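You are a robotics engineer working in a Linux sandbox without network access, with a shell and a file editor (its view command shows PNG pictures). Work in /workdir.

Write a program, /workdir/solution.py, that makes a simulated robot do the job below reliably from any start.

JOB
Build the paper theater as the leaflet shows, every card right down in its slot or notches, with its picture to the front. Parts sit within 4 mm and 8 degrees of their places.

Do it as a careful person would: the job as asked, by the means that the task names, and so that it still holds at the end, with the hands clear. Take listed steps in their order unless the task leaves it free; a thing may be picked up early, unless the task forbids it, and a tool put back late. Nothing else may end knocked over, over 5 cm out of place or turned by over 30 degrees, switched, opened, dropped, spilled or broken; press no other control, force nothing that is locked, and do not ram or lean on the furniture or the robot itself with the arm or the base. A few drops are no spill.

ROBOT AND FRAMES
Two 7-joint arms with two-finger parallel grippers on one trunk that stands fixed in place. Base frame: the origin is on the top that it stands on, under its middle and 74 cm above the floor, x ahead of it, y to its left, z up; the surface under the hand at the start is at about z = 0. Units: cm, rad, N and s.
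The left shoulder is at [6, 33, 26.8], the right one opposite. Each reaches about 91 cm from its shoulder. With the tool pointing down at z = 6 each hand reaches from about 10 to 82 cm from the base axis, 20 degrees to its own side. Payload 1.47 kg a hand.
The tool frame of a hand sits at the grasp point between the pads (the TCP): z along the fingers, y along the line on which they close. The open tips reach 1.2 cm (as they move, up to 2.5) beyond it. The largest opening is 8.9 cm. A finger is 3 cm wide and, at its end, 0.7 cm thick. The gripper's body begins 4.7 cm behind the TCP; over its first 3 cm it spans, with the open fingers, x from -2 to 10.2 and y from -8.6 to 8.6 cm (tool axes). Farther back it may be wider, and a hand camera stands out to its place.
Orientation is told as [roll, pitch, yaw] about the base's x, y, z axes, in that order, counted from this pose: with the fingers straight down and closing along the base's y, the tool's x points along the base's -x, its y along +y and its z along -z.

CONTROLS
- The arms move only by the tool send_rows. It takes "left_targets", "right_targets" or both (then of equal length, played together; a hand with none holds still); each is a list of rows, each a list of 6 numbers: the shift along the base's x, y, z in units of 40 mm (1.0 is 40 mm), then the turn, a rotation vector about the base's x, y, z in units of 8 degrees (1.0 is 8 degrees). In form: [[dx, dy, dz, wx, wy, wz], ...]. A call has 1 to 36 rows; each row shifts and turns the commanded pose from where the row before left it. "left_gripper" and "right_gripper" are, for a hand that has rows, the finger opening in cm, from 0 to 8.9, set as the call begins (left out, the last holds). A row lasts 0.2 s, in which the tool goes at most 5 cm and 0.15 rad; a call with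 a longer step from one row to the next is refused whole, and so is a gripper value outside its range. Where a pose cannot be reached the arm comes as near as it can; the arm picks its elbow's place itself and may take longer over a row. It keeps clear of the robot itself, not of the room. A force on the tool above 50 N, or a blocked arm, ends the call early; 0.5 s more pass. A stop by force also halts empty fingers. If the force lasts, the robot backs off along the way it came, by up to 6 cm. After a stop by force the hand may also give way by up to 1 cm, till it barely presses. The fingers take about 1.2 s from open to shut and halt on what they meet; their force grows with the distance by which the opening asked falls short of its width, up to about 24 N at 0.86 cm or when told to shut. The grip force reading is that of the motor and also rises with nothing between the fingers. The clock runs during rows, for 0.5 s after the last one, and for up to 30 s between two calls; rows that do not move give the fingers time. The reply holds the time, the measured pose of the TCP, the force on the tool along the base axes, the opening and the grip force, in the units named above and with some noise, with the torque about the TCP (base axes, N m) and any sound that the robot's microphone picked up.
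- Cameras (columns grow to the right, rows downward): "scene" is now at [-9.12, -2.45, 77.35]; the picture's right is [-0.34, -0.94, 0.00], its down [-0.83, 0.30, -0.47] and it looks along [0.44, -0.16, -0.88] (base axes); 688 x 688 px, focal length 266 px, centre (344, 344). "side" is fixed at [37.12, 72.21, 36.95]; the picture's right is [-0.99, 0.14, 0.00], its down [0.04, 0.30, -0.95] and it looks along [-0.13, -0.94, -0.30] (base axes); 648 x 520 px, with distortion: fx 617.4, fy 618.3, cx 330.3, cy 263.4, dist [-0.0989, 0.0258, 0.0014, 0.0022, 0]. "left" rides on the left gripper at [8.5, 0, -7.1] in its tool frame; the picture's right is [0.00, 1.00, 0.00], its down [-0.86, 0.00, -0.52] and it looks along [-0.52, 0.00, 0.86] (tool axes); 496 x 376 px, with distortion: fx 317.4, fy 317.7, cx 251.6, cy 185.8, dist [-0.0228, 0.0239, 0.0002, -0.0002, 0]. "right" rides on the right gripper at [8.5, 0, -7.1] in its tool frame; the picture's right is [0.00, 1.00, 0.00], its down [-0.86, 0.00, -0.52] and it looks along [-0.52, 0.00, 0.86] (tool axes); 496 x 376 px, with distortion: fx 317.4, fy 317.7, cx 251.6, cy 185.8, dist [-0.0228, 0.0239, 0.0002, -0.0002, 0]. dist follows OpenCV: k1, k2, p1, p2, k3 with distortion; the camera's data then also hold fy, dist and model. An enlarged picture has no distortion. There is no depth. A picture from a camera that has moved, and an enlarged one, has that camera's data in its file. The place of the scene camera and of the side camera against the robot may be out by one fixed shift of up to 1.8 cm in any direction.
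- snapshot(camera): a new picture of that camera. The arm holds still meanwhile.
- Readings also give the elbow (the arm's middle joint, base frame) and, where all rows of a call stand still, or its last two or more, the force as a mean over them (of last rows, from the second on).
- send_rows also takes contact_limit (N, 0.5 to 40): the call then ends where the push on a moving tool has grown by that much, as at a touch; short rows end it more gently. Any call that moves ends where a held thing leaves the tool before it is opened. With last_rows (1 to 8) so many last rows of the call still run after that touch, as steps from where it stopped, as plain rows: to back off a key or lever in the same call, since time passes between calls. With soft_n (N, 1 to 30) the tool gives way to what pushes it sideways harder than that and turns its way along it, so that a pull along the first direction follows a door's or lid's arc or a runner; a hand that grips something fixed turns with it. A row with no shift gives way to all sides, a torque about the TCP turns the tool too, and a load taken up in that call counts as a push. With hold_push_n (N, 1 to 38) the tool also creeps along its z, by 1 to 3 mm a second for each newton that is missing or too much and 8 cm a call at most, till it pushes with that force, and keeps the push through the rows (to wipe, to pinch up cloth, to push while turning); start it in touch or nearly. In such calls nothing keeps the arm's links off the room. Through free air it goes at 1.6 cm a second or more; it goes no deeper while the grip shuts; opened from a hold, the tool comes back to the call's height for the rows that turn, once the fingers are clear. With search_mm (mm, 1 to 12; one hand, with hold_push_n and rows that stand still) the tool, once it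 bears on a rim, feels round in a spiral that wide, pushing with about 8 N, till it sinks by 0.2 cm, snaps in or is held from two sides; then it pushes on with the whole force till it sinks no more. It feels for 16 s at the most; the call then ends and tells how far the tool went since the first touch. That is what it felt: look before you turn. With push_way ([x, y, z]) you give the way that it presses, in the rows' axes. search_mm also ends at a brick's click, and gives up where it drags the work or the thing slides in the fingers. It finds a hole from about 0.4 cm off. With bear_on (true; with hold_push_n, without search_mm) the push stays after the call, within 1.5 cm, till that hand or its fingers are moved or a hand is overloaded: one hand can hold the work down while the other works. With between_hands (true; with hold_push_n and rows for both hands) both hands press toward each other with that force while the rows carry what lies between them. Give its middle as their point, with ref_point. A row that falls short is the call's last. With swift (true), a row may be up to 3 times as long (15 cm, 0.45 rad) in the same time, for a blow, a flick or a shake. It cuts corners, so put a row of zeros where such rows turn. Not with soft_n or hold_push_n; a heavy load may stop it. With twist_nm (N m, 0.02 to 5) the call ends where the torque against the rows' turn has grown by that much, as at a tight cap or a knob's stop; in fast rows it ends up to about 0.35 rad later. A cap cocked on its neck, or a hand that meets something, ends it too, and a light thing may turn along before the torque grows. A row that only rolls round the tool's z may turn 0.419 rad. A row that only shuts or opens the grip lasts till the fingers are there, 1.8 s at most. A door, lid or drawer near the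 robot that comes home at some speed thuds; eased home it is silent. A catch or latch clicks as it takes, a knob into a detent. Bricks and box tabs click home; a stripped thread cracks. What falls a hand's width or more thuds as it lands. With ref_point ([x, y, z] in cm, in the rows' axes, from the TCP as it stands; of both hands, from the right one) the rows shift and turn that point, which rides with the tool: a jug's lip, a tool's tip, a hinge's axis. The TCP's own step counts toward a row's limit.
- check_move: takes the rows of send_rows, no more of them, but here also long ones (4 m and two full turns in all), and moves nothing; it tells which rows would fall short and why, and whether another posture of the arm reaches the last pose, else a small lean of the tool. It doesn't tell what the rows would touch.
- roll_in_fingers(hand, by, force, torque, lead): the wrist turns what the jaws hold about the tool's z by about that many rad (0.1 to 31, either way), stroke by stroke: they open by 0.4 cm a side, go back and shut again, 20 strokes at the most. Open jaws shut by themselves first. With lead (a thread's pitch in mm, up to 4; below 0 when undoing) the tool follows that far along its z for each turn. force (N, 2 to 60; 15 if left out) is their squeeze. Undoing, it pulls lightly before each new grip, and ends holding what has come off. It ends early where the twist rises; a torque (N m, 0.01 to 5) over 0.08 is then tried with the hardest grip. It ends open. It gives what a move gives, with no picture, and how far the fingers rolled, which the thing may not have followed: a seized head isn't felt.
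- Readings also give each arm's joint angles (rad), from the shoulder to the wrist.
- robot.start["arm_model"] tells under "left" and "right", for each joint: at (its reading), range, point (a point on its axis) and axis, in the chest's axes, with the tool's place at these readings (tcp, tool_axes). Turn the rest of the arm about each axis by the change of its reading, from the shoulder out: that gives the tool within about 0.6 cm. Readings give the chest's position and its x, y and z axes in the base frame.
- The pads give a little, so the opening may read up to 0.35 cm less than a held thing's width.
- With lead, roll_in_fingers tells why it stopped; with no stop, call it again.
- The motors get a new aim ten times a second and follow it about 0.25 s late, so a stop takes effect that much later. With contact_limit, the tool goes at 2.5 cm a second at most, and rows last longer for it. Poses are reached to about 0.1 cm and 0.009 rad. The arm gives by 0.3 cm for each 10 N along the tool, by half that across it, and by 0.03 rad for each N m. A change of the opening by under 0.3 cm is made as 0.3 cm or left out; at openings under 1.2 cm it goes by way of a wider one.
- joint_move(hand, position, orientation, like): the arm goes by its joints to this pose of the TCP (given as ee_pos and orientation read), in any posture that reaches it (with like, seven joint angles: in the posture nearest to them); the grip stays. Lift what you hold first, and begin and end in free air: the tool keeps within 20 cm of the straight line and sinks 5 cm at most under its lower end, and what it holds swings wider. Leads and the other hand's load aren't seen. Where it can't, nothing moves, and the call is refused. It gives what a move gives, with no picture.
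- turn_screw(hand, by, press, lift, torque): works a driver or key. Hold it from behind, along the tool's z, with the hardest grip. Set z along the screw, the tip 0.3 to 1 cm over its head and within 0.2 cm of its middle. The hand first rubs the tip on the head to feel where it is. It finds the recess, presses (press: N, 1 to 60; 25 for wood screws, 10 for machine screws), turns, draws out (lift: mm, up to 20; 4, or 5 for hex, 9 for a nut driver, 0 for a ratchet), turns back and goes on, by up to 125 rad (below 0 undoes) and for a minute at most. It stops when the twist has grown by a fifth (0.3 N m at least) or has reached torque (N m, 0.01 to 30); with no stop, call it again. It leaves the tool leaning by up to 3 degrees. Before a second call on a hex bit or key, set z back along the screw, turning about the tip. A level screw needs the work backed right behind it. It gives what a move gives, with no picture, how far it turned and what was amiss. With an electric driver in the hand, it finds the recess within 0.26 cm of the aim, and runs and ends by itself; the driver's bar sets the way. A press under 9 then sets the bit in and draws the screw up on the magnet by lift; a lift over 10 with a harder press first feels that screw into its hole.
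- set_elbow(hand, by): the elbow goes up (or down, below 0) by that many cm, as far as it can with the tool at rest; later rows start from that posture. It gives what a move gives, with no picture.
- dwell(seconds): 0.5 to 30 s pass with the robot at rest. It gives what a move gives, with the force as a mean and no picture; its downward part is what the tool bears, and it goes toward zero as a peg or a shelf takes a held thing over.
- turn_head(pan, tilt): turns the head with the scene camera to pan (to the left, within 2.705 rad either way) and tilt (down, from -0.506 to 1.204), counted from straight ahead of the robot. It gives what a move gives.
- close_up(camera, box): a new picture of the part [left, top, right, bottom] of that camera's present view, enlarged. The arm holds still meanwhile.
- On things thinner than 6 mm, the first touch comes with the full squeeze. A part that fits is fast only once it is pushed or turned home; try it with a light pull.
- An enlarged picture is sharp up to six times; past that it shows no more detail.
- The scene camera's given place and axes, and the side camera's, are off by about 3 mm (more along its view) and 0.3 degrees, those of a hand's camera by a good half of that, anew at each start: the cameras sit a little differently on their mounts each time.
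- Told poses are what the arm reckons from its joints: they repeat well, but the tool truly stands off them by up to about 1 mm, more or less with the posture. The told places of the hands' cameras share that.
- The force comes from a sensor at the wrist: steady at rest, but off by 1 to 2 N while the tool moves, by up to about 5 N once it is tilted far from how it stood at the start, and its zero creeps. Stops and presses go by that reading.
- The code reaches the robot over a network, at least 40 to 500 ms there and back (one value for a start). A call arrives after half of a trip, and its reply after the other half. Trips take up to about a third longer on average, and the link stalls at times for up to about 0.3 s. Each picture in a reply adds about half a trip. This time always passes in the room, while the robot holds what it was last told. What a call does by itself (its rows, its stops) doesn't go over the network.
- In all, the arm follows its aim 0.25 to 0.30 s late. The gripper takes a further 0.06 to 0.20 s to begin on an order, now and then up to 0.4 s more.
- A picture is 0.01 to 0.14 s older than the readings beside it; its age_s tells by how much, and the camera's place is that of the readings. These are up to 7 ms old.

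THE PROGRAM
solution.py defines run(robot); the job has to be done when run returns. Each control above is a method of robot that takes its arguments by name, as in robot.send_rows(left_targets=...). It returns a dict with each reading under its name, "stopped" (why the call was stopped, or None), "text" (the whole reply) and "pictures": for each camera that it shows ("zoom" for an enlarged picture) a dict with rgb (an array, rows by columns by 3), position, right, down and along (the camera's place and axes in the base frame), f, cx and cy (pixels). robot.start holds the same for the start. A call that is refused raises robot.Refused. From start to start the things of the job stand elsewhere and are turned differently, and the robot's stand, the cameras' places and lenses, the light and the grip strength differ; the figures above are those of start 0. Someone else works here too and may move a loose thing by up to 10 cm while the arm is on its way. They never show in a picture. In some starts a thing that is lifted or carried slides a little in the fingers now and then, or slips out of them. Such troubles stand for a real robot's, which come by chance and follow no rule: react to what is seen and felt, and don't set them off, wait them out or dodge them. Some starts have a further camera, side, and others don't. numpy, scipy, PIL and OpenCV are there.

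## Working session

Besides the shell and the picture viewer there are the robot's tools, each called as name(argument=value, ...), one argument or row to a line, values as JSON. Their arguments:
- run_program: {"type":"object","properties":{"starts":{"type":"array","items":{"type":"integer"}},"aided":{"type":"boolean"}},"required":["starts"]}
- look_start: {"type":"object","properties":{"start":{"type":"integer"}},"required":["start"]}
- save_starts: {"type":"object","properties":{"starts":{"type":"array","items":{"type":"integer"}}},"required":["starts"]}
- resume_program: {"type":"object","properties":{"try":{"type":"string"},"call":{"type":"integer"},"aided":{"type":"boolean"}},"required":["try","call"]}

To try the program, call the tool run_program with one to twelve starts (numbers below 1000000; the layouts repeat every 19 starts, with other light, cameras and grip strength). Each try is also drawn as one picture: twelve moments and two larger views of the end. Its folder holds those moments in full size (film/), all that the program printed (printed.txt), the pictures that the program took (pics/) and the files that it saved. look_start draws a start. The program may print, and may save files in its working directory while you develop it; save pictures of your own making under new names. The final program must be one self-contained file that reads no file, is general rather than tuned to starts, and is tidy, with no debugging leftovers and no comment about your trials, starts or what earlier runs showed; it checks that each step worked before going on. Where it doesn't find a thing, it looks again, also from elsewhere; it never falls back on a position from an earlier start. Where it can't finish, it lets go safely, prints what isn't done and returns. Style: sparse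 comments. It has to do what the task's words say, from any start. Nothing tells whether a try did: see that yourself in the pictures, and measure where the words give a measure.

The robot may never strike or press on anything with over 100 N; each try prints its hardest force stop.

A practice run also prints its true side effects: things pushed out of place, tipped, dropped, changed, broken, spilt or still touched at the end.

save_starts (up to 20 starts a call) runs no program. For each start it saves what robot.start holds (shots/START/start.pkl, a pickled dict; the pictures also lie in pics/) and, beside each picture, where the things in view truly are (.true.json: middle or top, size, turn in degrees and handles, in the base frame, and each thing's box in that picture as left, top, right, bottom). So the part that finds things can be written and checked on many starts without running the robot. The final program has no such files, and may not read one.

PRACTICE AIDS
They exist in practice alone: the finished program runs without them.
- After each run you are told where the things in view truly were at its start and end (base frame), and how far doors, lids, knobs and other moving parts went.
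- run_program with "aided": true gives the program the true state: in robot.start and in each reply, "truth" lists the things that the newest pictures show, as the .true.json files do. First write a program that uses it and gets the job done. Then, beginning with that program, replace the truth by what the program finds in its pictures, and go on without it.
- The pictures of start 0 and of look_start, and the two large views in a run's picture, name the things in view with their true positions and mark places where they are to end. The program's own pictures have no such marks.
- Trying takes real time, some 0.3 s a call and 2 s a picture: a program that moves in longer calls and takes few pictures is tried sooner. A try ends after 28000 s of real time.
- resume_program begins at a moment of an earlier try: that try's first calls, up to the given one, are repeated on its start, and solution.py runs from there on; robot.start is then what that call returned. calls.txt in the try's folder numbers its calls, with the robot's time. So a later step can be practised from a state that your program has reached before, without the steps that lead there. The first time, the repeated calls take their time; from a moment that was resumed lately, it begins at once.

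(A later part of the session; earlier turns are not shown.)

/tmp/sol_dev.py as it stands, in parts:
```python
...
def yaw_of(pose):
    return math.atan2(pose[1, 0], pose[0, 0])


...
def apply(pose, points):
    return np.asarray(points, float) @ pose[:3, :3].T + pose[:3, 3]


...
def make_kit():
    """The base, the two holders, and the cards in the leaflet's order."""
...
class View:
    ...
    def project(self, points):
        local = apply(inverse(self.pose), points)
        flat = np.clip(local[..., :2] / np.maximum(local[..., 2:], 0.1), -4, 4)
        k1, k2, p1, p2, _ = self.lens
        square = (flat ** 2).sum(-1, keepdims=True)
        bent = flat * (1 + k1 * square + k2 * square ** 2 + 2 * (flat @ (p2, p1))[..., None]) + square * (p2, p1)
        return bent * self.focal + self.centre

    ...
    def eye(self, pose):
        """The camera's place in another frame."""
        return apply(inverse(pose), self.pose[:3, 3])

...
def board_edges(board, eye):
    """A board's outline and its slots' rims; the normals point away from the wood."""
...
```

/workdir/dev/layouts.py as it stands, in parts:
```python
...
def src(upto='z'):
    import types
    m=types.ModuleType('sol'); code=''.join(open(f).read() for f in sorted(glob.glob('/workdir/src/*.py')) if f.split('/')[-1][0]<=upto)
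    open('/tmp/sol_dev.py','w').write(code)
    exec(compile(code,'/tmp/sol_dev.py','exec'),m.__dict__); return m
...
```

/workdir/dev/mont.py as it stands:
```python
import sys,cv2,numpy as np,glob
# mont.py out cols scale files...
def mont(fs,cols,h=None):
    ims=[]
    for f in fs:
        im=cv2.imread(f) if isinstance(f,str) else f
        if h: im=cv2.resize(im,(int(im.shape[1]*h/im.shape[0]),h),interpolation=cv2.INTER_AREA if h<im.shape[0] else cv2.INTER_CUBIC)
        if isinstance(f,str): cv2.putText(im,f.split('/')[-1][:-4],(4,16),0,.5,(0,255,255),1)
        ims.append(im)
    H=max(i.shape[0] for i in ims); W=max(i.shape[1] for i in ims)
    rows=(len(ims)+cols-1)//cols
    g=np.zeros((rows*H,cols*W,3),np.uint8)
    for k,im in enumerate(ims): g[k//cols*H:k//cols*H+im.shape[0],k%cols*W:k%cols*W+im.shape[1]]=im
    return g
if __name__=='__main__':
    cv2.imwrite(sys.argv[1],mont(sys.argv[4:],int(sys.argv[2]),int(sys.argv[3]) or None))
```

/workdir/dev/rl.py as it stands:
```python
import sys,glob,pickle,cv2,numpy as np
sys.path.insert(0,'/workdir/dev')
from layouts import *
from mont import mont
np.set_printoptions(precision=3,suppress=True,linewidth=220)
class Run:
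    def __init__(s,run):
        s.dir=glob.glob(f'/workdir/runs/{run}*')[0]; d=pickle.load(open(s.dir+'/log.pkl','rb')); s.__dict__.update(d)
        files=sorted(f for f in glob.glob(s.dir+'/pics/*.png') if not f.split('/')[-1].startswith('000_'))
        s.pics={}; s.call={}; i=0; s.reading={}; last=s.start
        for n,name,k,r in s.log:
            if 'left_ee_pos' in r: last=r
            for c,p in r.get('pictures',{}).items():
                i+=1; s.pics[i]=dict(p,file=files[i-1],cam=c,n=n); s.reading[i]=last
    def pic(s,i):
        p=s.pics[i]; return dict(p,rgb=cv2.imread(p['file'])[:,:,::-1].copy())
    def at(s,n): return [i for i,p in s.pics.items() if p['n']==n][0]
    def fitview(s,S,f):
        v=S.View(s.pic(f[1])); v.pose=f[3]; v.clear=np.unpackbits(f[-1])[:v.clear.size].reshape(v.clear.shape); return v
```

```bash
cd /workdir; cat src/a_kit.py; cat dev/x_insp.py
```

```text
"""Builds the paper theater card by card, in the leaflet's order.

Lengths are in cm, angles in rad, poses are 4 x 4 matrices in the robot's base frame.
A card's or board's own frame has x to the right (seen from the front), y to the back
and z up, with the origin under its middle.
"""
import contextlib
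import copy
import functools
import itertools
import math
from collections import namedtuple

import cv2
import numpy as np
from scipy.ndimage import gaussian_filter, gaussian_filter1d, maximum_filter1d, uniform_filter
from scipy.sparse import csr_matrix
from scipy.sparse.csgraph import dijkstra
from scipy.spatial import KDTree
from scipy.spatial.transform import Rotation

HANDS = ("left", "right")
deg = math.radians


class Trouble(Exception):
    """A step did not work out."""


class GivenUp(Exception):
    """The job cannot be finished."""


class OutOfReach(Trouble):
    """An arm cannot get to a pose."""


class Moved(Trouble):
    """A board is not where it was last seen."""

    def __init__(self, board):
        super().__init__(f"the {board.name} is not where it was")
        self.board = board


# ---------------------------------------------------------------- geometry

def shift(x=0.0, y=0.0, z=0.0):
    pose = np.eye(4)
    pose[:3, 3] = x, y, z
    return pose


def turn(x=0.0, y=0.0, z=0.0):
    pose = np.eye(4)
    pose[:3, :3] = cv2.Rodrigues(np.array([x, y, z], float))[0]
    return pose


def nudge(move):
    return shift(*move[:3]) @ turn(*move[3:])


def planar(x, y, yaw):
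    return shift(x, y) @ turn(z=yaw)


def yaw_of(pose):
    return math.atan2(pose[1, 0], pose[0, 0])


def levelled(pose):
    return planar(*pose[:2, 3], yaw_of(pose))


def wrap(angle):
    return (angle + np.pi) % (2 * np.pi) - np.pi


def are_close(pose, other, distance, angle):
    off = inverse(pose) @ other
    return norm(off[:3, 3]) < distance and norm(rotvec(off)) < angle


def apply(pose, points):
    return np.asarray(points, float) @ pose[:3, :3].T + pose[:3, 3]


def inverse(pose):
    return np.linalg.inv(pose)


def rotvec(matrix):
    return Rotation.from_matrix(matrix[..., :3, :3]).as_rotvec()


def norm(vectors):
    return np.linalg.norm(vectors, axis=-1)


def upright(outline, y=0.0):
    outline = np.asarray(outline, float)
    return np.insert(outline, 1, y, axis=-1)


def corners(box):
    return np.array([[x, y, z] for x in box[0:2] for y in box[2:4] for z in box[4:6]])


# ---------------------------------------------------------------- the kit

HALF_THICK = 0.15
TAB = 1.5


def mirrored(half):
    return half + [(-u, z) for u, z in half[::-1] if u]


def tab(half_width):
    return [(half_width - 0.2, 0), (half_width, 0.2), (half_width, TAB)]


def notch(u, edge, depth, funnel):
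    """A funnelled notch, counter-clockwise; depth is below 0 in a top edge."""
    way = np.sign(depth)
    side = [(0.18 + funnel, edge), (0.18, edge + way * funnel), (0.18, edge + depth)]
    return [(u - way * du, z) for du, z in side] + [(u + way * du, z) for du, z in side[::-1]]


def arc(u, z, a, b, start, end, count):
    return [(u + a * math.cos(t), z + b * math.sin(t))
            for t in np.radians(np.linspace(start, end, count))]


def tall_outline(half_tab):
    return mirrored(tab(half_tab) + [(9.5, TAB), (9.5, 14)] + notch(8, 14, -1.2, 0.3))


def hill_outline():
    crest = [(u, 6.7 + 0.8 * math.sin(math.pi * (u + 1.4) / 7.6)) for u in np.linspace(8.8, -8.8, 17)]
    foot = tab(7) + [(8.8, TAB)]
    return foot + crest + [(-u, z) for u, z in foot[::-1]]


def fence_outline():
    half = tab(6) + [(8, TAB), (8, 2.1)]
    for u in np.arange(7.5, 0, -1.25):
        half += [(u + 0.31, 2.1), (u + 0.31, 3.3), (u, 3.7), (u - 0.31, 3.3), (u - 0.31, 2.1)]
    return mirrored(half + [(0.31, 2.1), (0.31, 3.3), (0, 3.7)])


def hanger_outline(bar, ornaments):
    below = []
    for u, shape in ornaments:
        below += [(u - 0.25, bar)] + [(u + du, z) for du, z in shape] + [(u + 0.25, bar)]
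    return (notch(-8, bar, 0.5, 0.3) + below + notch(8, bar, 0.5, 0.3)
            + [(9.5, bar), (9.5, bar + 1.8), (-9.5, bar + 1.8), (-9.5, bar)])


ARCH_WINDOW = arc(0, 9.2, 7.4, 3.05, 180, 0, 15) + [(7.4, 2.35), (-7.4, 2.35)]
STAR = [(-0.25, 1.7), (-0.35, 1.5), (-1.14, 1.37), (-0.63, 0.77), (-0.7, 0), (0, 0.3),
        (0.7, 0), (0.63, 0.77), (1.14, 1.37), (0.35, 1.5), (0.25, 1.7)]
MOON = arc(0, 1.4, 1.4, 1.4, 100, 440, 18)
CLOUD = (arc(0, 1.2, 1.1, 1.1, 103, 160, 4) + arc(-1.1, 0.8, 0.8, 0.8, 90, 270, 7)
         + arc(1.2, 0.7, 0.7, 0.7, -90, 90, 7) + arc(0, 1.2, 1.1, 1.1, 12, 77, 4))
PINE = mirrored(tab(1.2) + [(1.4, TAB), (1.4, 1.9), (0.5, 1.9), (0.5, 2.5), (2.7, 2.5), (1.4, 4.3),
                            (2.2, 4.3), (1.03, 6.1), (1.6, 6.1), (0, 9.3)])
COTTAGE = mirrored(tab(2) + [(2.5, TAB), (2.5, 4.5), (3.1, 4.5), (1.9, 6.9)])
COTTAGE[7:7] = [(1.5, 6.9), (1.5, 7.7), (0.85, 7.7), (0.85, 6.9)]
HEDGEHOG = (tab(1.7) + [(2.7, TAB), (3.25, 1.8), (2.95, 2.27), (3.38, 2.72), (2.95, 3.1), (3.25, 3.55),
                        (2.7, 3.77), (2.8, 4.3), (2.2, 4.4), (2.2, 4.95), (1.3, 5.2), (0.3, 5.4),
                        (-0.7, 5.1), (-1.7, 4.3), (-3.6, 3.25), (-3.6, 2.95), (-2.4, 2.1), (-2.4, TAB)]
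            + [(-u, z) for u, z in tab(1.7)[::-1]])
TOADSTOOL = mirrored(tab(0.9) + [(1.1, TAB), (0.65, 4.1)] + arc(0, 4.1, 2.1, 2.2, 0, 82, 7))
RAIL = mirrored(notch(6, 0, 1.0, 0.4) + [(7.5, 0), (7.5, 3.4)] + notch(2.4, 3.4, -0.9, 0.28))

Grip = namedtuple("Grip", "u z lean cost")


class Board:
    """The theater's base or a card holder: a slotted block; a slot is (u, v, half length)."""

    def __init__(self, name, half_depth, top, slots):
        self.name = name
        self.half_size = (10.5, half_depth)
        self.top = top
        self.slots = slots
        self.pose = None
        self.just_found = self.vouched_for = False


class Berth:
    """Where a card stands on a board, and how deep it goes in there."""

    def __init__(self, board, local, depth):
        self.board, self.local, self.depth = board, local, depth
        self.is_slot = local[2, 3] < board.top

    @property
    def pose(self):
        return self.board.pose @ self.local


class Card:
    """A part of the kit: its shape, its berths in the holders and in the theater, and where it is now."""

    def __init__(self, name, hue, outline, rests, seats, grips, releases=(np.eye(4),), window=None):
        self.name, self.hue, self.rests, self.seats = name, hue, rests, seats
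        self.grips, self.releases = grips, releases
        self.berth, self.home, self.facing_known = rests[0], False, True
        self.is_like_wood = 15 < hue < 50
        self.loops = [np.array(loop, float) for loop in (outline, window) if loop]
        u, z = self.loops[0].T
        self.height, self.half_width = z.max(), np.abs(u).max()
        self.crown, self.half_foot = u[z > self.height - 0.005].mean(), np.abs(u[z < 0.05]).max()
        self.mask = mask = np.zeros((150, 200), np.uint8)
        cv2.fillPoly(mask, [np.round(loop * 10 + (100, 0)).astype(np.int32) for loop in self.loops], 1)
        self.inside, self.fine = (upright(np.argwhere(mask[::step, ::step].T) * step / 10 - (10, 0)) for step in (6, 2))
        self.centre = self.fine.mean(0)
        self.points = np.vstack([self.inside, upright(outline_samples(self.loops, 0.6)[0]), upright(self.loops[0])])
        self.tree = KDTree(self.fine)
        self.strips = []
        for row in range(0, 150, 5):
            ends = np.flatnonzero(np.diff(np.r_[0, mask[row:row + 5].any(0), 0])) / 10 - 10.05
            self.strips += [(a, b, row / 10, min(row / 10 + 0.5, self.height)) for a, b in ends.reshape(-1, 2)]

    def mismatch(self, pose, other):
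        """How far the card at one pose sticks out of itself at another."""
        return self.tree.query(apply(inverse(other) @ pose, self.points))[0].max()


def outline_samples(loops, step, margin=0.0):
    """Evenly spread points on counter-clockwise loops, and the outward normals there."""
    points, normals = [], []
    for loop in loops:
        loop = np.asarray(loop, float)
        for a, b in zip(loop, np.roll(loop, -1, 0)):
            length = norm(b - a)
            if length > 2 * margin + 0.05:
                along = (b - a) / length
                count = max(1, round((length - 2 * margin) / step))
                for s in margin + (np.arange(count) + 0.5) * (length - 2 * margin) / count:
                    points.append(a + s * along)
                    normals.append((along[1], -along[0]))
    return np.array(points), np.array(normals)


def top_grips(z, places=(0,), lowest=0.0, cost=0.0):
    """Finger tips at height z of the card, upright or leaning in the card's plane."""
    return [Grip(u - 0.8 * math.sin(lean), max(z, lowest + 1.55 * abs(math.sin(lean))), lean,
                 cost + 0.25 * abs(u - places[0]) + 2.7 * abs(lean))
            for u in places for lean in np.radians([0, 15, -15, 28, -28, 40, -40])]


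def end_grips(height_left, height_right):
    """Leaning grips at a card's ends, which keep the knuckles beside a taller neighbour."""
    return [Grip(side * u, z, side * deg(lean), cost)
            for u, lean, cost in ((8.3, 36, 0), (7.8, 45, 0.5), (8.5, 30, 0.35))
            for side, z in ((-1, height_left), (1, height_right))]


def part_way(depth, tilt):
    """Where the night sky leaves the knuckles no room, a card is let go part way in, tilted forward."""
    return shift(z=TAB) @ turn(x=deg(tilt)) @ shift(z=-depth)


def make_kit():
    """The base, the two holders, and the cards in the leaflet's order."""
    base = Board("theater base", 7.6, 2.2, [(0, 6, 8.17), (0, 3.6, 7.17), (-4.6, 1.2, 1.37), (3.4, 1.2, 2.17),
                                            (-1.2, -1.2, 1.87), (5.6, -1.2, 1.07), (0, -3.6, 6.17), (0, -6, 7.67)])
    rows = [(0, v, 9.97) for v in (-7.2, -3.6, 0, 3.6, 7.2)]
    one, two = (Board(f"holder of the {tallest}", 8.8, 1.8, rows) for tallest in ("night sky", "stage arch"))

    def packed(holder, u, v):
        return [Berth(holder, shift(u, v, 0.5) @ turn(z=yaw), 1.3) for yaw in (0, np.pi)]

    def slot(u, v):
        return [Berth(base, shift(u, v, 0.7), TAB)]

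    def across(u):
        return [Berth(base, shift(u, 0, 12.5) @ turn(z=deg(yaw)), 2.2) for yaw in (90, -90)]

    def hung(v, z):
        return [Berth(base, shift(0, v, z), 1.4)]

    rail_grips = top_grips(1.7, (0, 4.4, -4.4), 1.6)
    return base, (one, two), [
        Card("night sky", 228, tall_outline(8), packed(one, 0, 7.2), slot(0, 6),
             top_grips(8.8) + top_grips(11.3, cost=4)),
        Card("hill", 165, hill_outline(), packed(two, 0, 3.6) + packed(one, 0, 7.2), slot(0, 3.6),
             end_grips(4.1, 3.7) + top_grips(6.7, (2.4,), cost=1), (np.eye(4), part_way(0.45, 7))),
        Card("pine tree", 125, PINE, packed(one, 5.2, 0), slot(-4.6, 1.2), top_grips(7.5), [part_way(0.8, 2)]),
        Card("cottage", 25, COTTAGE, packed(two, 4, -3.6), slot(3.4, 1.2), top_grips(5.4), [part_way(0.55, 5)]),
        Card("hedgehog", 22, HEDGEHOG, packed(one, -4.2, 0), slot(-1.2, -1.2), top_grips(3.2, (0.5,))),
        Card("toadstool", 10, TOADSTOOL, packed(two, -5, -3.6), slot(5.6, -1.2), top_grips(4.1)),
        Card("fence", 95, fence_outline(), packed(one, 0, -7.2), slot(0, -3.6), top_grips(1.85, (0, 3.75, -3.75), 1.8)),
        Card("stage arch", 345, tall_outline(7.5), packed(two, 0, 7.2), slot(0, -6),
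             top_grips(10.3) + top_grips(11.6, cost=4), window=ARCH_WINDOW),
        Card("left rail", 32, RAIL, packed(two, 0, -7.2), across(-8), rail_grips),
        Card("right rail", 32, RAIL, packed(one, 0, -3.6), across(8), rail_grips),
        Card("moon hanger", 48, hanger_outline(5.2, ((-2.6, STAR), (3, MOON))), packed(one, 0, 3.6),
             hung(2.4, 9.3), top_grips(3.4)),
        Card("cloud hanger", 262, hanger_outline(3.9, ((-4.8, CLOUD), (4.8, CLOUD))), packed(two, 0, 0),
             hung(-2.4, 10.6), top_grips(2.1, lowest=1.8)),
    ]

def collect(b, card):
    if card.name not in ('fence', 'cloud hanger'): return
    b.park(*HANDS); base = b.base; aim = apply(base.pose, (0, 0, 5))
    def keep(view, tag, hand):
        spheres = np.vstack([MAST_SPHERES] + [arm.spheres(b.rig.joints(h)[None])[0, (arm.links < 6) | (h != hand)] for h, arm in b.planner.arms.items()])
        FITS.append(('insp', PX.npic, card.name, tag, view.pose, base.pose, [x.pose for x in b.boards], spheres, np.packbits(view.clear)))
    hand = min(HANDS, key=lambda hand: norm(b.planner.arms[hand].points[0] - aim))
    keep(b.head_view(apply(base.pose, corners((-11, 11, -8, 8, 0, 17))), hand), 'head', None)
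    b.rig.fingers(hand, WIDE_OPEN)
    for bearing in (90, 50, 130, 270):
        st = b.planner.view_station(hand, aim, yaw_of(base.pose) + deg(bearing))
        if st.posture is not None:
            with contextlib.suppress(OutOfReach):
                b.go(hand, st); b.rig.pause(hand); keep(b.own_view(hand), bearing, hand)
DEV['extra'] = collect
```

```bash
cd /workdir; cat dev/wrap.py; cat dev/layouts.py | head -60; cat dev/t_search.py
```

```text
# ======== development wrapper (not part of the final program)
import pickle, traceback, time, base64
np.set_printoptions(precision=3, suppress=True, linewidth=220)
DEV = dict(cards=None, resume=None, extra=None)
class Proxy:
    def __init__(s, robot):
        s._r = robot; s.start = robot.start; s.Refused = robot.Refused; s.log = []; s.t = 0; s.truth = {}; s.n = 0; s.npic = 0
    def __getattr__(s, name):
        def f(**k):
            s.n += 1
            try: r = getattr(s._r, name)(**k)
            except s.Refused as e:
                print('   REFUSED #%d' % s.n, name, k.get('hand'), np.round(k.get('like', 0), 2), e); s.log.append((s.n, name, k, {'refused': str(e)})); raise
            s.t = r.get('t', s.t)
            s.npic += len(r.get('pictures') or {})
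            slim = {a: b for a, b in r.items() if a != 'pictures'}
            slim['pictures'] = {c: {a: b for a, b in p.items() if a != 'rgb'} for c, p in (r.get('pictures') or {}).items()}
            s.log.append((s.n, name, k, slim))
            if r.get('stopped') and 'as much as was asked' not in r['stopped']: print('   STOP #%d' % s.n, name, r['stopped'][:200])
            for key in r:
                if 'out of reach' in key: print('   SHORT #%d' % s.n, r[key][:150])
                if 'sound' in key or 'hear' in key: print('   SOUND #%d' % s.n, key, r[key])
            return r
        return f
def boards(b): return dict(base=b.base, sky=b.holders[0], arch=b.holders[1])
def fp(p): return '(%.2f %.2f %.2f°)' % (p[0, 3], p[1, 3], math.degrees(yaw_of(p)))
def wrap_method(cls, name, after):
    orig = getattr(cls, name)
    def f(self, *a, **k):
        try: r = orig(self, *a, **k)
        except Exception as e:
            if not hasattr(e, 'told'): e.told = 1; print('   ! #%d %s: %s %s' % (PX.n, name, type(e).__name__, e))
            raise
        if after: after(self, r, *a, **k)
        return r
    setattr(cls, name, f)
_fit_board, _fit_card, _camera_fix = fit_board, fit_card, camera_fix
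LAST = {}; FITS = []
def fit_board(view, board, pose, cards, reach):
    r = _fit_board(view, board, pose, cards, reach); LAST['b'] = (r, inverse(pose) @ r.pose, reach)
    FITS.append(('board', PX.npic, [k for k, b in boards(BD).items() if b is board][0], view.pose, pose, [(c.name, l) for c, l in cards], reach, tuple(r), np.packbits(view.clear))); return r
def fit_card(view, card, pose, *a, **k):
    r = _fit_card(view, card, pose, *a, **k); LAST['c'] = r if LAST.get('cn') != PX.n or r.quality > LAST['c'].quality else LAST['c']; LAST['cn'] = PX.n
    FITS.append(('card', PX.npic, card.name, view.pose, pose, a, k, tuple(r), np.packbits(view.clear))); return r
def camera_fix(*a):
    r = _camera_fix(*a); print('  camera_fix', r[0][:3, 3], rotvec(r[0]) * 1000, fp(r[1].pose), 'q%.2f n%d' % r[1][1:]); return r
def _look(self, r, hand, board, *a, **k):
    f, d, reach = LAST['b']; print('  #%d look %s q%.2f n%d reach %g d%s' % (PX.n, fp(board.pose), f.quality, f.count, reach, fp(d)))
def _show(self, r, *a):
    d = inverse(self.plan.hold) @ self.hold; print('  #%d show q%.2f d' % (PX.n, LAST['c'].quality), d[[0, 2], 3], '%.2f°' % math.degrees(rotvec(d)[1]), 'raw', np.round((inverse(self.rig.tool(self.hand) @ self.plan.hold) @ LAST['c'].pose)[[0, 2], 3], 2))
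def _plan(self, p, card, *a):
    LAST['hold'] = p.hold; t = inverse(p.hold)
    print('== %s #%d t%.0f %s cost %.1f lean %.0f u %.1f' % (card.name, PX.n, PX.t, p.hand, p.cost, math.degrees(math.atan2(-t[0, 2], -t[2, 2])), t[0, 3]))
    STATES[PX.n] = snapshot_state(BD)
STATES = {}
def berth_state(b, c, berth):
    if berth is None: return None
    if berth in c.seats + c.rests: return (c.seats + c.rests).index(berth)
    return (b.boards.index(berth.board), berth.local, berth.depth)
def berth_from(b, c, s):
    return None if s is None else (c.seats + c.rests)[s] if isinstance(s, int) else Berth(b.boards[s[0]], s[1], s[2])
OV = {}
def snapshot_state(b):
    cur = LAST.get('cur', b.cards[0])
    if b.overview is not None and not OV:
        v = b.overview.view
        OV.update(view={k: x for k, x in v.__dict__.items() if k not in ('rgb', 'clear')}, jpg=cv2.imencode('.jpg', v.rgb.astype(np.uint8), [1, 93])[1], boards=[x.pose for x in b.boards], joints={h: b.rig.joints(h) for h in HANDS})
    return pickle.dumps(dict(boards={k: v.pose for k, v in boards(b).items()}, cards=[(berth_state(b, c, c.berth), c.home, c.facing_known) for c in b.cards], mount=b.mount_error, head=b.head_error,
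        trail=b.trail, cur=b.cards.index(cur), origin=berth_state(b, cur, b.tried.origin), headview={k: (v if k not in ('rgb', 'clear') else None) for k, v in b.rig.head.__dict__.items()}))
def restore_state(b, blob):
    d = pickle.loads(base64.b64decode(blob)); OV.update(pickle.loads(base64.b64decode(DEV['ov'])))
    v = View(dict(PX.start['pictures']['scene'], rgb=cv2.imdecode(OV['jpg'], 1))); v.__dict__.update(OV['view'])
    for x, p in zip(b.boards, OV['boards']): x.pose = p
    joints = b.rig.joints; b.rig.joints = lambda h: OV['joints'][h]; b.overview = b.sighting(v, np.array([25, 0, 0])); b.rig.joints = joints
    for k, v in d['boards'].items(): boards(b)[k].pose = v
    for c, (s, home, fk) in zip(b.cards, d['cards']): c.berth, c.home, c.facing_known = berth_from(b, c, s), home, fk
    b.mount_error, b.head_error, b.trail = d['mount'], d['head'], d['trail']
    cur = b.cards[d['cur']]; DEV['first'] = d['cur']; DEV['origin'] = (cur, berth_from(b, cur, d['origin']))
    b.rig.head = View(PX.start['pictures']['scene']); b.rig.head.__dict__.update({k: v for k, v in d['headview'].items() if v is not None})
_line = Rig.line
def line(self, hand, poses, pace=2.5, limit=None, rest=0):
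    r = _line(self, hand, poses, pace, limit, rest)
    if pace < 0.3 or not r:
        hold = BD.hold if BD.card is not None else np.eye(4)
        e = inverse(poses[-1] @ hold) @ self.tool(hand) @ hold
        print('    #%d line %s z%.2f err' % (PX.n, 'ok  ' if r else 'STOP', (self.tool(hand) @ hold)[2, 3]), np.round(e[:3, 3], 2), np.round(rotvec(e) * 1000), 'F', self.state[hand + '_ft_force'], self.opening(hand), limit)
    return r
Rig.line = line
_swing = Rig.swing
def swing(self, hand, pose, posture):
    r = _swing(self, hand, pose, posture); d = self.joints(hand) - posture
    if np.abs(d).max() > 0.4: print('    #%d swing posture off' % PX.n, d)
    return r
Rig.swing = swing
wrap_method(Builder, 'look', _look); wrap_method(Builder, 'show', _show); wrap_method(Planner, 'plan', _plan)
wrap_method(Builder, 'search', lambda s, r, v, b: r and print('  #%d found' % PX.n, b.name, fp(b.pose)))
wrap_method(Builder, 'calibrate', lambda s, r, h: print('  head', h, apply(s.head_error[h], (15, 0, 29)) - (15, 0, 29), rotvec(s.head_error[h]) * 1000))
for _n in ('advance', 'calibrate_mount', 'find'): wrap_method(Builder, _n, None)
wrap_method(Builder, 'feed_in', lambda s, r, *a: print('  fed %.2f' % r))
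wrap_method(Builder, 'press_home', lambda s, r, *a: print('  pressed %.2f' % r))
wrap_method(Planner, 'press_plan', lambda s, r, *a: print('  press with', r[0], 'yaw %.0f cost %.1f' % (math.degrees(yaw_of(inverse(r[1]) @ TOOL_DOWN)), r[2].cost)))
def pose_text(card, p): return 'c(%.1f %.1f %.1f) n%s up%s' % (*apply(p, card.centre), np.round(p[:3, 1], 2), np.round(p[:3, 2], 2))
TRUE = {}
def true_text(card):
    key = 'notched rail' if 'rail' in card.name else card.name; ts = [t for t in BD.rig.state.get('truth', []) if t['name'].startswith(key)]
    return ' '.join('T%s y%.0f t%.0f' % (t['centre'], t['yaw'], t['tilt']) for t in ts)
_verdict = Hunt.verdict
def verdict(self, *a):
    t = time.process_time(); r = _verdict(self, *a)
    print('  #%d verdict n%d r%.2f l%.2f' % (PX.n, len(self.sightings), *r[1:]), pose_text(self.card, r[0]), 'mid', np.round(apply(r[0], (0, 0, self.card.height / 2)), 1), true_text(self.card)); FITS.append(('verdict', PX.npic, self.card.name, r, [s.view.pose for s in self.sightings])); return r
Hunt.verdict = verdict
_recover = Builder.recover
def recover(self, card):
    STATES[PX.n] = snapshot_state(self); print('>> recover %s #%d t%.0f' % (card.name, PX.n, PX.t)); _recover(self, card)
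    if card.berth: print('  berth', card.berth.board.name, fp(card.berth.local), card.facing_known)
Builder.recover = recover
def _grasp(self, g):
    if not g.plan: return print('  no grasp')
    h = inverse(g.plan.hold); print('  grasp %s c%.1f lean %.0f tip(%.1f %.1f) pitch %.0f z%s -> %s' % (g.plan.hand, g.cost, math.degrees(math.atan2(-h[0, 2], -h[2, 2])), *apply(h, (0, 0, TIP))[::2], math.degrees(math.asin((inverse(self.pose) @ g.tool)[1, 2])), np.round(g.tool[:3, 2], 2), g.plan.landing.berth and g.plan.landing.berth.board.name))
wrap_method(Salvage, 'grasp', _grasp)
wrap_method(Salvage, 'slide', lambda s, r: print('  slide', r and '%s c%.1f n%d o%.1f lean %.0f edge %.2f to %s' % (r.hand, r.cost, len(r.tools), r.opening, math.degrees(math.acos(min(1, -r.tools[0][2, 2]))), s.terrain.edge, pose_text(s.card, r.motion @ s.pose))))
wrap_method(Rig, 'wipe', lambda s, r, h, p, f: print('    #%d wiped err' % PX.n, np.round((s.tool(h) - p[-1])[:3, 3], 2), np.round(rotvec(s.tool(h) @ inverse(p[-1])) * 1000), 'F', s.state[h + '_ft_force']))
wrap_method(Builder, 'lay_down', lambda s, r: print('  #%d laid down' % PX.n, s.trail[0]))
wrap_method(Builder, 'shut_on', lambda s, r, c, h, *a: s.tried.poses and print('  #%d shut' % PX.n, r, s.rig.opening(h), s.rig.state[h + '_ft_force']))
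wrap_method(Builder, 'survey', lambda s, r: print('  edge %.2f' % table_edge(s.overview)))
_pict = shows_a_picture
def shows_a_picture(view, card, pose):
    r = _pict(view, card, pose); print('    picture', r, 'front toward camera', view.eye(pose)[1] < 0); return r
def report(truth):
    b = [t for t in truth if t['name'] == 'theater base']
    if not b: return print('NO BASE IN TRUTH')
    pose = planar(*b[0]['centre'][:2], deg(b[0]['yaw'])); out = []; bad = 0
    mine = BD.base.pose
    if mine is not None and abs(wrap(yaw_of(mine) - yaw_of(pose))) < deg(0.7) and norm((mine - pose)[:2, 3]) < 0.15: pose = planar(*b[0]['centre'][:2], yaw_of(mine))
    for c in BD.cards:
        want = apply(c.seats[0].local, (0, 0, c.height / 2)); key = 'notched rail' if 'rail' in c.name else c.name
        ts = [t for t in truth if t['name'].startswith(key)]
        if not ts: out.append(c.name + ' ?'); continue
        t = min(ts, key=lambda t: norm(apply(inverse(pose), t['centre']) - want)); e = apply(inverse(pose), t['centre']) - want
        a = math.degrees(wrap(deg(t['yaw']) - yaw_of(pose @ c.seats[0].local))); a = (a + 90) % 180 - 90 if 'rail' in c.name else a
        ok = norm(e) < 0.4 and abs(a) < 8 and t['tilt'] < 8; bad += not ok
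        out.append('%s%s %.2f %.2f %.2f y%.0f t%d' % ('' if ok else 'BAD ', c.name.split()[0], *e, a, t['tilt']))
    print('TRUTH bad=%d:' % bad, ' | '.join(out))
_init = Builder.__init__
def init(self, robot):
    global BD
    _init(self, robot); BD = self
    if DEV['resume']:
        restore_state(self, DEV['resume']); self.prepare = lambda: None
Builder.__init__ = init
_advance = Builder.advance
def advance(self, card):
    if card.home or (DEV['cards'] is not None and self.cards.index(card) not in DEV['cards']): return True
    if self.cards.index(card) < DEV.get('first', 0): return True
    LAST['cur'] = card
    if self.tried.origin is None and DEV.get('origin') and DEV['origin'][0] is card: self.tried.origin = DEV['origin'][1]
    r = _advance(self, card)
    if r and DEV['extra']: DEV['extra'](self, card)
    return r
Builder.advance = advance
_run = run
def run(robot):
    global PX
    PX = Proxy(robot)
    if DEV['resume'] and 'arm_model' not in robot.start: PX.start = {**pickle.loads(base64.b64decode(DEV['start'])), **{k: v for k, v in robot.start.items() if k != 'pictures'}}
    if DEV['resume']: PX.start = dict(PX.start); PX.start['pictures'] = {'scene': dict(rgb=np.zeros((688, 688, 3), np.uint8), right=[1,0,0], down=[0,1,0], along=[0,0,1], position=[0,0,0], f=1, cx=1, cy=1)}
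    t0 = time.process_time(); import sys; out = sys.stdout; sys.stdout = open('log.txt', 'w', buffering=1)
    try: _run(PX)
    except Trouble as e: print('GAVE UP', e)
    except Exception: traceback.print_exc(file=__import__('sys').stdout)
    finally:
        try:
            BD.head_view(apply(BD.base.pose, corners((-12, 12, -10, 10, 0, 17))), 'left')
            if 'truth' in BD.rig.state: report(BD.rig.state['truth'])
        except Exception: traceback.print_exc(file=__import__('sys').stdout)
        print('END t%.0f calls %d pics %d cpu %.0f' % (PX.t, PX.n, PX.npic, time.process_time() - t0))
        sys.stdout = out; print(' '.join(l[:60].strip() for l in open('log.txt') if l.startswith(('TRUTH bad', 'Not fin', 'Traceback', 'END')))[:200])
        pickle.dump(dict(log=PX.log, states=STATES, ov=OV, fits=FITS, start={k: v for k, v in PX.start.items() if k != 'pictures'}), open('log.pkl', 'wb'))
import sys,json,glob,pickle,numpy as np
def things(s):
    th={}
    for f in glob.glob(f'/workdir/shots/{s}/pics/*.true.json'):
        for t in json.load(open(f))['things']: th[(t['name'],tuple(t['centre']))]=t
    return list(th.values())
def poses(T):
    g=lambda n:[t for t in T if t['name']==n][0]
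    b=g('theater base'); out={'base':(b['centre'][0],b['centre'][1],np.radians(b['yaw']))}
    c=g('cloud hanger'); out['arch']=(c['centre'][0],c['centre'][1],np.radians(c['yaw']))
    c=g('moon hanger'); a=np.radians(c['yaw']); out['sky']=(c['centre'][0]+3.6*np.sin(a),c['centre'][1]-3.6*np.cos(a),a)
    return out
def src(upto='z'):
    import types
    m=types.ModuleType('sol'); code=''.join(open(f).read() for f in sorted(glob.glob('/workdir/src/*.py')) if f.split('/')[-1][0]<=upto)
    open('/tmp/sol_dev.py','w').write(code)
    exec(compile(code,'/tmp/sol_dev.py','exec'),m.__dict__); return m
def start(s): return pickle.load(open(f'/workdir/shots/{s}/start.pkl','rb'))
import sys,time; sys.path.insert(0,'dev')
from rl import *
import types
S=src()
def fp(p): return '(%.2f %.2f %.2f°)' % (p[0, 3], p[1, 3], np.degrees(S.yaw_of(p)))
rng=np.random.default_rng(0); part=int(sys.argv[1])
runs=sorted(d.split('/')[-1] for d in glob.glob('runs/0[12]*') if glob.glob(d+'/log.pkl') and d.split('/')[-1][:3] in ('017','018','020','026','029'))
for run in runs[part::2]:
    R=Run(run); rb=types.SimpleNamespace(start=R.start); B=S.Surveyor(rb); bs=dict(base=B.base,sky=B.holders[0],arch=B.holders[1]); byname={c.name:c for c in B.cards}
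    looks=[f for f in R.fits if f[0]=='board' and R.pics[f[1]]['cam']!='zoom' and f[7][1]>0.9 and f[7][2]>30 and f[6]==0]
    def true(k,i):
        c=[f for f in looks if f[2]==k]; return S.levelled(min(c,key=lambda f:abs(f[1]-i))[7][0]) if c else None
    seen=set(); out=[]; per={}
    for f in R.fits:
        if f[0]!='board' or (f[1],f[2]) in seen or f[6] not in (0,2) or (f[6]==0 and R.pics[f[1]]['cam']!='zoom'): continue
        seen.add((f[1],f[2])); k=f[2]; t=true(k,f[1]); cam=R.pics[f[1]]['cam']; key=(k,cam,len(f[5]),R.pics[f[1]]['n']<35)
        per[key]=per.get(key,0)+1
        if t is None or per[key]>(3 if key[3] else 1): continue
        v=R.fitview(S,f)
        if cam=='zoom':
            v=S.View(R.pic(f[1])); v.pose=f[3]; B.head_view=lambda *a:v; B.rig.state.update(R.reading[f[1]]); v=B.table_view(None)
        if not v.sample(t[None,None,:3,3])[1].all(): continue
        B.cards_on=lambda b:[(byname[n],l) for n,l in f[5]]; res=''
        for last in ([None] if key[3] else [t]+[t@S.planar(*rng.uniform(-7,7,2),rng.uniform(-.4,.4)) for _ in range(2)]):
            bs[k].pose=last; ok=B.search(v,bs[k]); res+='-' if not ok else '+' if S.are_close(bs[k].pose,t,1.6,0.04) or (k=='base' and key[3] and S.are_close(bs[k].pose@S.turn(z=np.pi),t,1.6,0.04)) else 'X'
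        out.append('%s%d%s%s'%(k[0],len(f[5]),cam[0].upper(),res))
    print(run,' '.join(out),flush=True)
```

```bash
cd /workdir; head -70 runs/033_start1/log.txt | cut -c1-220
```

```text
  #6 found holder of the night sky (28.91 -21.92 -90.87°)
  #7 found theater base (30.53 2.34 -13.96°)
  #22 found holder of the stage arch (27.44 27.07 -77.24°)
   ! #24 calibrate: Moved the theater base is not where it was
  #25 found theater base (30.53 2.34 -13.93°)
  camera_fix [-0.243  0.079 -0.203] [ 2.562 -2.61  -1.598] (29.45 1.74 -14.05°) q1.00 n1158
   ! #43 calibrate: Moved the theater base is not where it was
  #48 found theater base (29.39 1.79 -14.10°)
   ! #51 calibrate: Moved the theater base is not where it was
  #52 found theater base (30.54 2.35 -13.96°)
  camera_fix [0.035 0.059 0.027] [ 1.815 -0.699 -0.453] (29.44 1.75 -14.05°) q1.00 n1157
  head left [-0.757 -0.453 -1.555] [-1.088 -0.841 -4.332]
  camera_fix [ 0.035  0.299 -0.537] [1.221 1.037 0.703] (29.38 1.80 -13.94°) q1.00 n1169
  head right [-0.845 -0.421 -1.511] [-1.714 -1.043 -2.152]
  #89 found holder of the night sky (27.69 -22.11 -91.00°)
  #90 found holder of the stage arch (27.51 26.77 -77.30°)
  edge -5.24
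== night sky #91 t142 right cost 0.0 lean 0 u -0.0
  #94 look (27.81 -22.04 -90.80°) q1.00 n78 reach 0 d(-0.07 0.12 0.20°)
  #96 look (27.77 -22.10 -90.72°) q1.00 n77 reach 0 d(0.06 -0.04 0.08°)
  #103 show q0.94 d [-0.019 -0.278] -0.00° raw [-0.05 -0.28]
  #106 look (29.36 1.78 -13.93°) q1.00 n239 reach 0 d(-0.02 -0.03 0.01°)
  #108 look (29.38 1.78 -13.90°) q1.00 n228 reach 0 d(0.03 0.00 0.04°)
    #109 line ok   z2.08 err [ 0.03 -0.01  0.02] [4. 0. 1.] F [0.2, 0.5, -0.7] 0.29 3.5
    #110 line ok   z0.45 err [ 0.06 -0.01  0.05] [-2. -2.  2.] F [0.3, -0.1, -0.9] 0.29 8
  fed -0.25
== hill #113 t195 left cost 1.4 lean -36 u -9.7
  #118 look (27.35 26.77 -77.25°) q1.00 n102 reach 0 d(-0.04 -0.15 0.05°)
  #120 look (27.38 26.81 -77.32°) q1.00 n75 reach 0 d(-0.04 0.04 -0.07°)
  #127 show q0.97 d [-0.002 -0.118] 0.25° raw [-0.   -0.12]
  #132 look (29.37 1.67 -14.00°) q1.00 n224 reach 0 d(0.01 -0.11 -0.11°)
  #134 look (29.33 1.67 -14.02°) q1.00 n146 reach 0 d(-0.05 -0.01 -0.02°)
    #135 line ok   z2.09 err [-0.04  0.02  0.04] [ 1. -0.  2.] F [0.1, -0.5, -0.7] 0.29 3.5
    #136 line ok   z1.72 err [ 0.   -0.03 -0.03] [-2.  2. -2.] F [0.5, 0.5, -0.8] 0.31 8
  fed -0.03
  press with left yaw -90 cost 0.0
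  #142 look (29.39 1.73 -14.09°) q1.00 n166 reach 0 d(0.05 0.08 -0.06°)
    #144 line STOP z10.67 err [-0.04  0.02 -0.62] [3. 0. 0.] F [0.5, -0.1, 0.6] 0.0 4
  pressed 0.02
== pine tree #146 t273 right cost 1.7 lean -0 u 0.0
  #151 look (27.74 -22.08 -90.75°) q1.00 n169 reach 0 d(-0.03 -0.04 -0.03°)
  #153 look (27.80 -21.97 -90.71°) q1.00 n128 reach 0 d(-0.11 0.06 0.04°)
  #160 show q1.00 d [ 0.05  -0.236] 0.18° raw [ 0.12 -0.24]
  #163 look (29.34 1.77 -14.02°) q1.00 n123 reach 0 d(-0.05 0.02 0.06°)
  #165 look (29.28 1.78 -13.92°) q1.00 n115 reach 0 d(-0.06 -0.01 0.10°)
    #166 line ok   z1.33 err [-0.04 -0.01 -0.07] [ 0.  0. -2.] F [0.3, 0.6, -0.1] 0.29 8
  fed -0.07
  press with right yaw 180 cost 0.0
  #172 look (29.33 1.80 -13.96°) q1.00 n117 reach 0 d(0.05 0.04 -0.04°)
    #174 line STOP z12.38 err [ 0.03 -0.09 -0.53] [3. 2. 3.] F [-0.2, 0.8, 0.5] 0.0 4
  pressed -0.07
== cottage #176 t343 left cost 4.1 lean 15 u 0.4
  #181 look (27.38 26.67 -77.16°) q1.00 n184 reach 0 d(0.13 -0.03 0.16°)
  #183 look (27.40 26.61 -77.19°) q1.00 n131 reach 0 d(0.07 0.00 -0.04°)
   REFUSED #188 joint_move left [ 1.02 -0.68 -0.19  2.49  0.37  1.51 -0.4 ] it found no way there; nothing moved
  #192 show q0.96 d [ 0.076 -0.067] -0.33° raw [ 0.19 -0.07]
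  #195 look (29.37 1.77 -13.97°) q1.00 n175 reach 0 d(0.05 -0.02 -0.01°)
  #197 look (29.42 1.71 -13.94°) q0.99 n125 reach 0 d(0.06 -0.05 0.03°)
    #198 line ok   z1.67 err [ 0.01 -0.01  0.01] [-1. -3.  2.] F [0.8, -0.6, 0.0] 0.29 8
  fed 0.01
  press with left yaw 90 cost 0.0
  #204 look (29.32 1.72 -14.01°) q1.00 n139 reach 0 d(-0.10 -0.01 -0.07°)
    #206 line STOP z10.89 err [ 0.03 -0.01 -0.64] [-2. -2. -4.] F [0.7, -0.4, 0.7] 0.0 4
  pressed 0.04
== hedgehog #208 t418 right cost 0.2 lean 0 u 0.5
  #213 look (27.75 -22.09 -90.77°) q1.00 n188 reach 0 d(0.12 -0.05 -0.06°)
  #215 look (27.76 -22.18 -90.78°) q0.99 n152 reach 0 d(0.09 0.01 -0.01°)
  #222 show q0.91 d [-0.056 -0.165] 0.08° raw [-0.14 -0.17]
  #225 look (29.31 1.80 -13.85°) q1.00 n138 reach 0 d(-0.03 0.07 0.16°)
  #227 look (29.36 1.76 -13.80°) q1.00 n103 reach 0 d(0.05 -0.02 0.05°)
```

```bash
cd /workdir; export OMP_NUM_THREADS=1 OPENBLAS_NUM_THREADS=1; cat > dev/t_hb.py <<'E'
import sys; sys.path.insert(0,'dev')
from rl import *
S=src()
def fp(p): return '(%.2f %.2f %.2f %.2f°)' % (*p[:3,3], np.degrees(S.yaw_of(p)))
R=Run('033_start1')
for f in R.fits:
    if f[0]=='board' and f[1]<=22 and R.pics[f[1]]['cam']=='zoom' and (f[7][1]>0.4): print(f[1],f[2],fp(f[4]),f[6],'->',fp(f[7][0]),'q%.2f n%d'%f[7][1:], 'f=%.0f'%R.pics[f[1]]['f'])
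E
python3 dev/t_hb.py
```

```text
2 base (30.50 2.50 0.00 -15.00°) 2 -> (30.71 2.33 0.82 -13.93°) q0.55 n254 f=820
2 base (30.50 2.50 0.00 165.00°) 2 -> (30.98 2.16 1.34 166.10°) q0.53 n249 f=820
2 base (30.50 2.50 0.00 -15.00°) 2 -> (30.71 2.33 0.82 -13.93°) q0.55 n254 f=820
2 base (27.50 -22.00 0.00 -90.00°) 2 -> (28.33 -21.78 0.66 -90.86°) q0.52 n161 f=820
2 base (27.50 -22.00 0.00 90.00°) 2 -> (29.08 -22.28 -0.50 89.26°) q0.44 n135 f=820
2 base (27.50 -22.00 0.00 -90.00°) 2 -> (28.33 -21.78 0.66 -90.86°) q0.52 n161 f=820
2 sky (28.50 -22.00 0.00 -90.00°) 2 -> (28.91 -21.92 0.73 -90.87°) q0.97 n131 f=820
2 sky (28.91 -21.92 0.00 89.13°) 2 -> (28.97 -21.98 0.58 89.11°) q0.77 n69 f=820
2 sky (28.97 -21.98 0.00 -90.89°) 2 -> (28.89 -21.91 0.77 -90.86°) q0.97 n129 f=820
2 sky (31.00 2.50 0.00 170.00°) 2 -> (31.27 1.32 -0.10 166.13°) q0.50 n92 f=820
2 arch (28.50 -22.00 0.00 -90.00°) 2 -> (28.97 -22.03 0.47 -90.80°) q0.78 n123 f=820
2 arch (28.97 -22.03 0.00 89.20°) 2 -> (28.95 -21.96 0.65 89.12°) q0.76 n85 f=820
2 arch (28.95 -21.96 0.00 -90.88°) 2 -> (28.93 -21.98 0.59 -90.79°) q0.78 n123 f=820
2 arch (31.00 2.50 0.00 170.00°) 2 -> (31.28 1.33 -0.12 166.15°) q0.48 n90 f=820
3 base (30.50 2.50 0.00 -15.00°) 2 -> (30.53 2.34 0.99 -13.96°) q0.94 n281 f=820
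3 base (30.53 2.34 0.00 166.04°) 2 -> (30.99 2.17 1.29 166.10°) q0.47 n243 f=820
3 base (30.53 2.34 0.00 -13.96°) 2 -> (30.99 2.17 1.29 -13.93°) q0.44 n251 f=820
3 base (26.00 26.50 0.00 105.00°) 2 -> (24.78 26.77 0.44 102.99°) q0.48 n138 f=820
3 arch (31.00 1.50 0.00 -15.00°) 2 -> (31.28 1.32 -0.12 -13.91°) q0.51 n59 f=820
3 arch (31.00 1.50 0.00 165.00°) 2 -> (31.27 1.33 -0.12 166.05°) q0.67 n85 f=820
3 arch (29.00 27.50 0.00 -75.00°) 2 -> (28.55 27.76 0.42 -76.97°) q0.50 n101 f=820
3 arch (29.00 27.50 0.00 105.00°) 2 -> (28.64 27.82 0.33 102.75°) q0.42 n56 f=820
3 arch (29.00 27.50 0.00 -75.00°) 2 -> (28.55 27.76 0.42 -76.97°) q0.50 n101 f=820
3 arch (28.00 0.50 0.00 75.00°) 2 -> (29.09 0.03 0.23 75.94°) q0.48 n49 f=820
4 arch (28.50 -22.00 0.00 -90.00°) 2 -> (28.97 -22.00 0.52 -90.79°) q0.81 n127 f=777
4 arch (28.97 -22.00 0.00 89.21°) 2 -> (28.93 -21.93 0.71 89.14°) q0.77 n88 f=777
4 arch (28.93 -21.93 0.00 -90.86°) 2 -> (28.90 -21.93 0.68 -90.77°) q0.83 n127 f=777
4 arch (28.50 -15.50 0.00 -90.00°) 2 -> (29.15 -15.64 0.29 -91.35°) q0.42 n82 f=777
4 arch (28.50 -15.50 0.00 90.00°) 2 -> (29.05 -15.95 0.56 89.65°) q0.41 n59 f=777
4 arch (28.50 -15.50 0.00 -90.00°) 2 -> (29.15 -15.64 0.29 -91.35°) q0.42 n82 f=777
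8 base (30.53 2.34 0.00 -13.96°) 3 -> (30.91 2.15 1.41 -13.84°) q0.42 n246 f=1925
9 base (31.03 2.34 0.00 -15.00°) 2 -> (30.60 2.34 0.92 -13.94°) q0.67 n266 f=826
9 base (30.60 2.34 0.00 -13.94°) 2 -> (30.53 2.34 1.00 -13.93°) q0.81 n276 f=826
9 base (30.53 2.34 0.00 -13.96°) 2 -> (30.70 2.33 0.82 -13.94°) q0.53 n256 f=826
10 base (30.53 2.34 0.00 -13.96°) 3 -> (30.33 2.31 1.28 -13.85°) q0.97 n286 f=1925
15 base (29.45 1.74 0.00 -14.05°) 3 -> (30.89 2.13 1.46 -13.85°) q0.44 n246 f=1908
16 base (30.95 2.24 0.00 -15.00°) 2 -> (30.99 2.18 1.27 -13.94°) q0.50 n249 f=817
16 base (30.95 2.24 0.00 -15.00°) 2 -> (30.99 2.18 1.27 -13.94°) q0.50 n249 f=817
16 base (29.45 1.74 0.00 -14.05°) 2 -> (31.00 2.18 1.25 -13.94°) q0.50 n250 f=817
18 base (29.45 1.74 0.00 -14.05°) 3 -> (30.90 2.14 1.43 -13.84°) q0.44 n248 f=1908
19 base (30.95 2.24 0.00 -15.00°) 2 -> (30.54 2.35 0.98 -13.96°) q0.95 n285 f=817
19 base (30.54 2.35 0.00 -13.96°) 2 -> (30.99 2.17 1.31 -13.95°) q0.53 n253 f=817
19 base (29.45 1.74 0.00 -14.05°) 2 -> (30.98 2.17 1.31 -13.95°) q0.53 n253 f=817
20 base (30.54 2.35 0.00 -13.96°) 3 -> (30.32 2.31 1.29 -13.85°) q0.95 n285 f=1925
```

```bash
cd /workdir; export OMP_NUM_THREADS=1 OPENBLAS_NUM_THREADS=1; cat > /tmp/v.py <<'E'
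import sys; sys.path.insert(0,'/workdir/dev')
from rl import *
S=src()
R=Run('033_start1')
f8=[f for f in R.fits if f[0]=='board' and f[1]==8][0]; f10=[f for f in R.fits if f[0]=='board' and f[1]==10][0]
v=R.fitview(S,f8); base=S.make_kit()[0]
ims=[]
for p in (f8[7][0], f10[7][0]):
    im=cv2.resize(R.pic(8)['rgb'],None,fx=1.3,fy=1.3)
    e=S.board_edges(base,v.eye(p))
    for q in v.project(S.apply(p,e.points)): cv2.circle(im,(int(q[0]*1.3+.5),int(q[1]*1.3+.5)),1,(0,0,255),-1)
    ims.append(im)
cv2.imwrite('/tmp/v.png',np.hstack(ims)[:,:,::-1])
E
python3 /tmp/v.py
```

```text
(no output)
```

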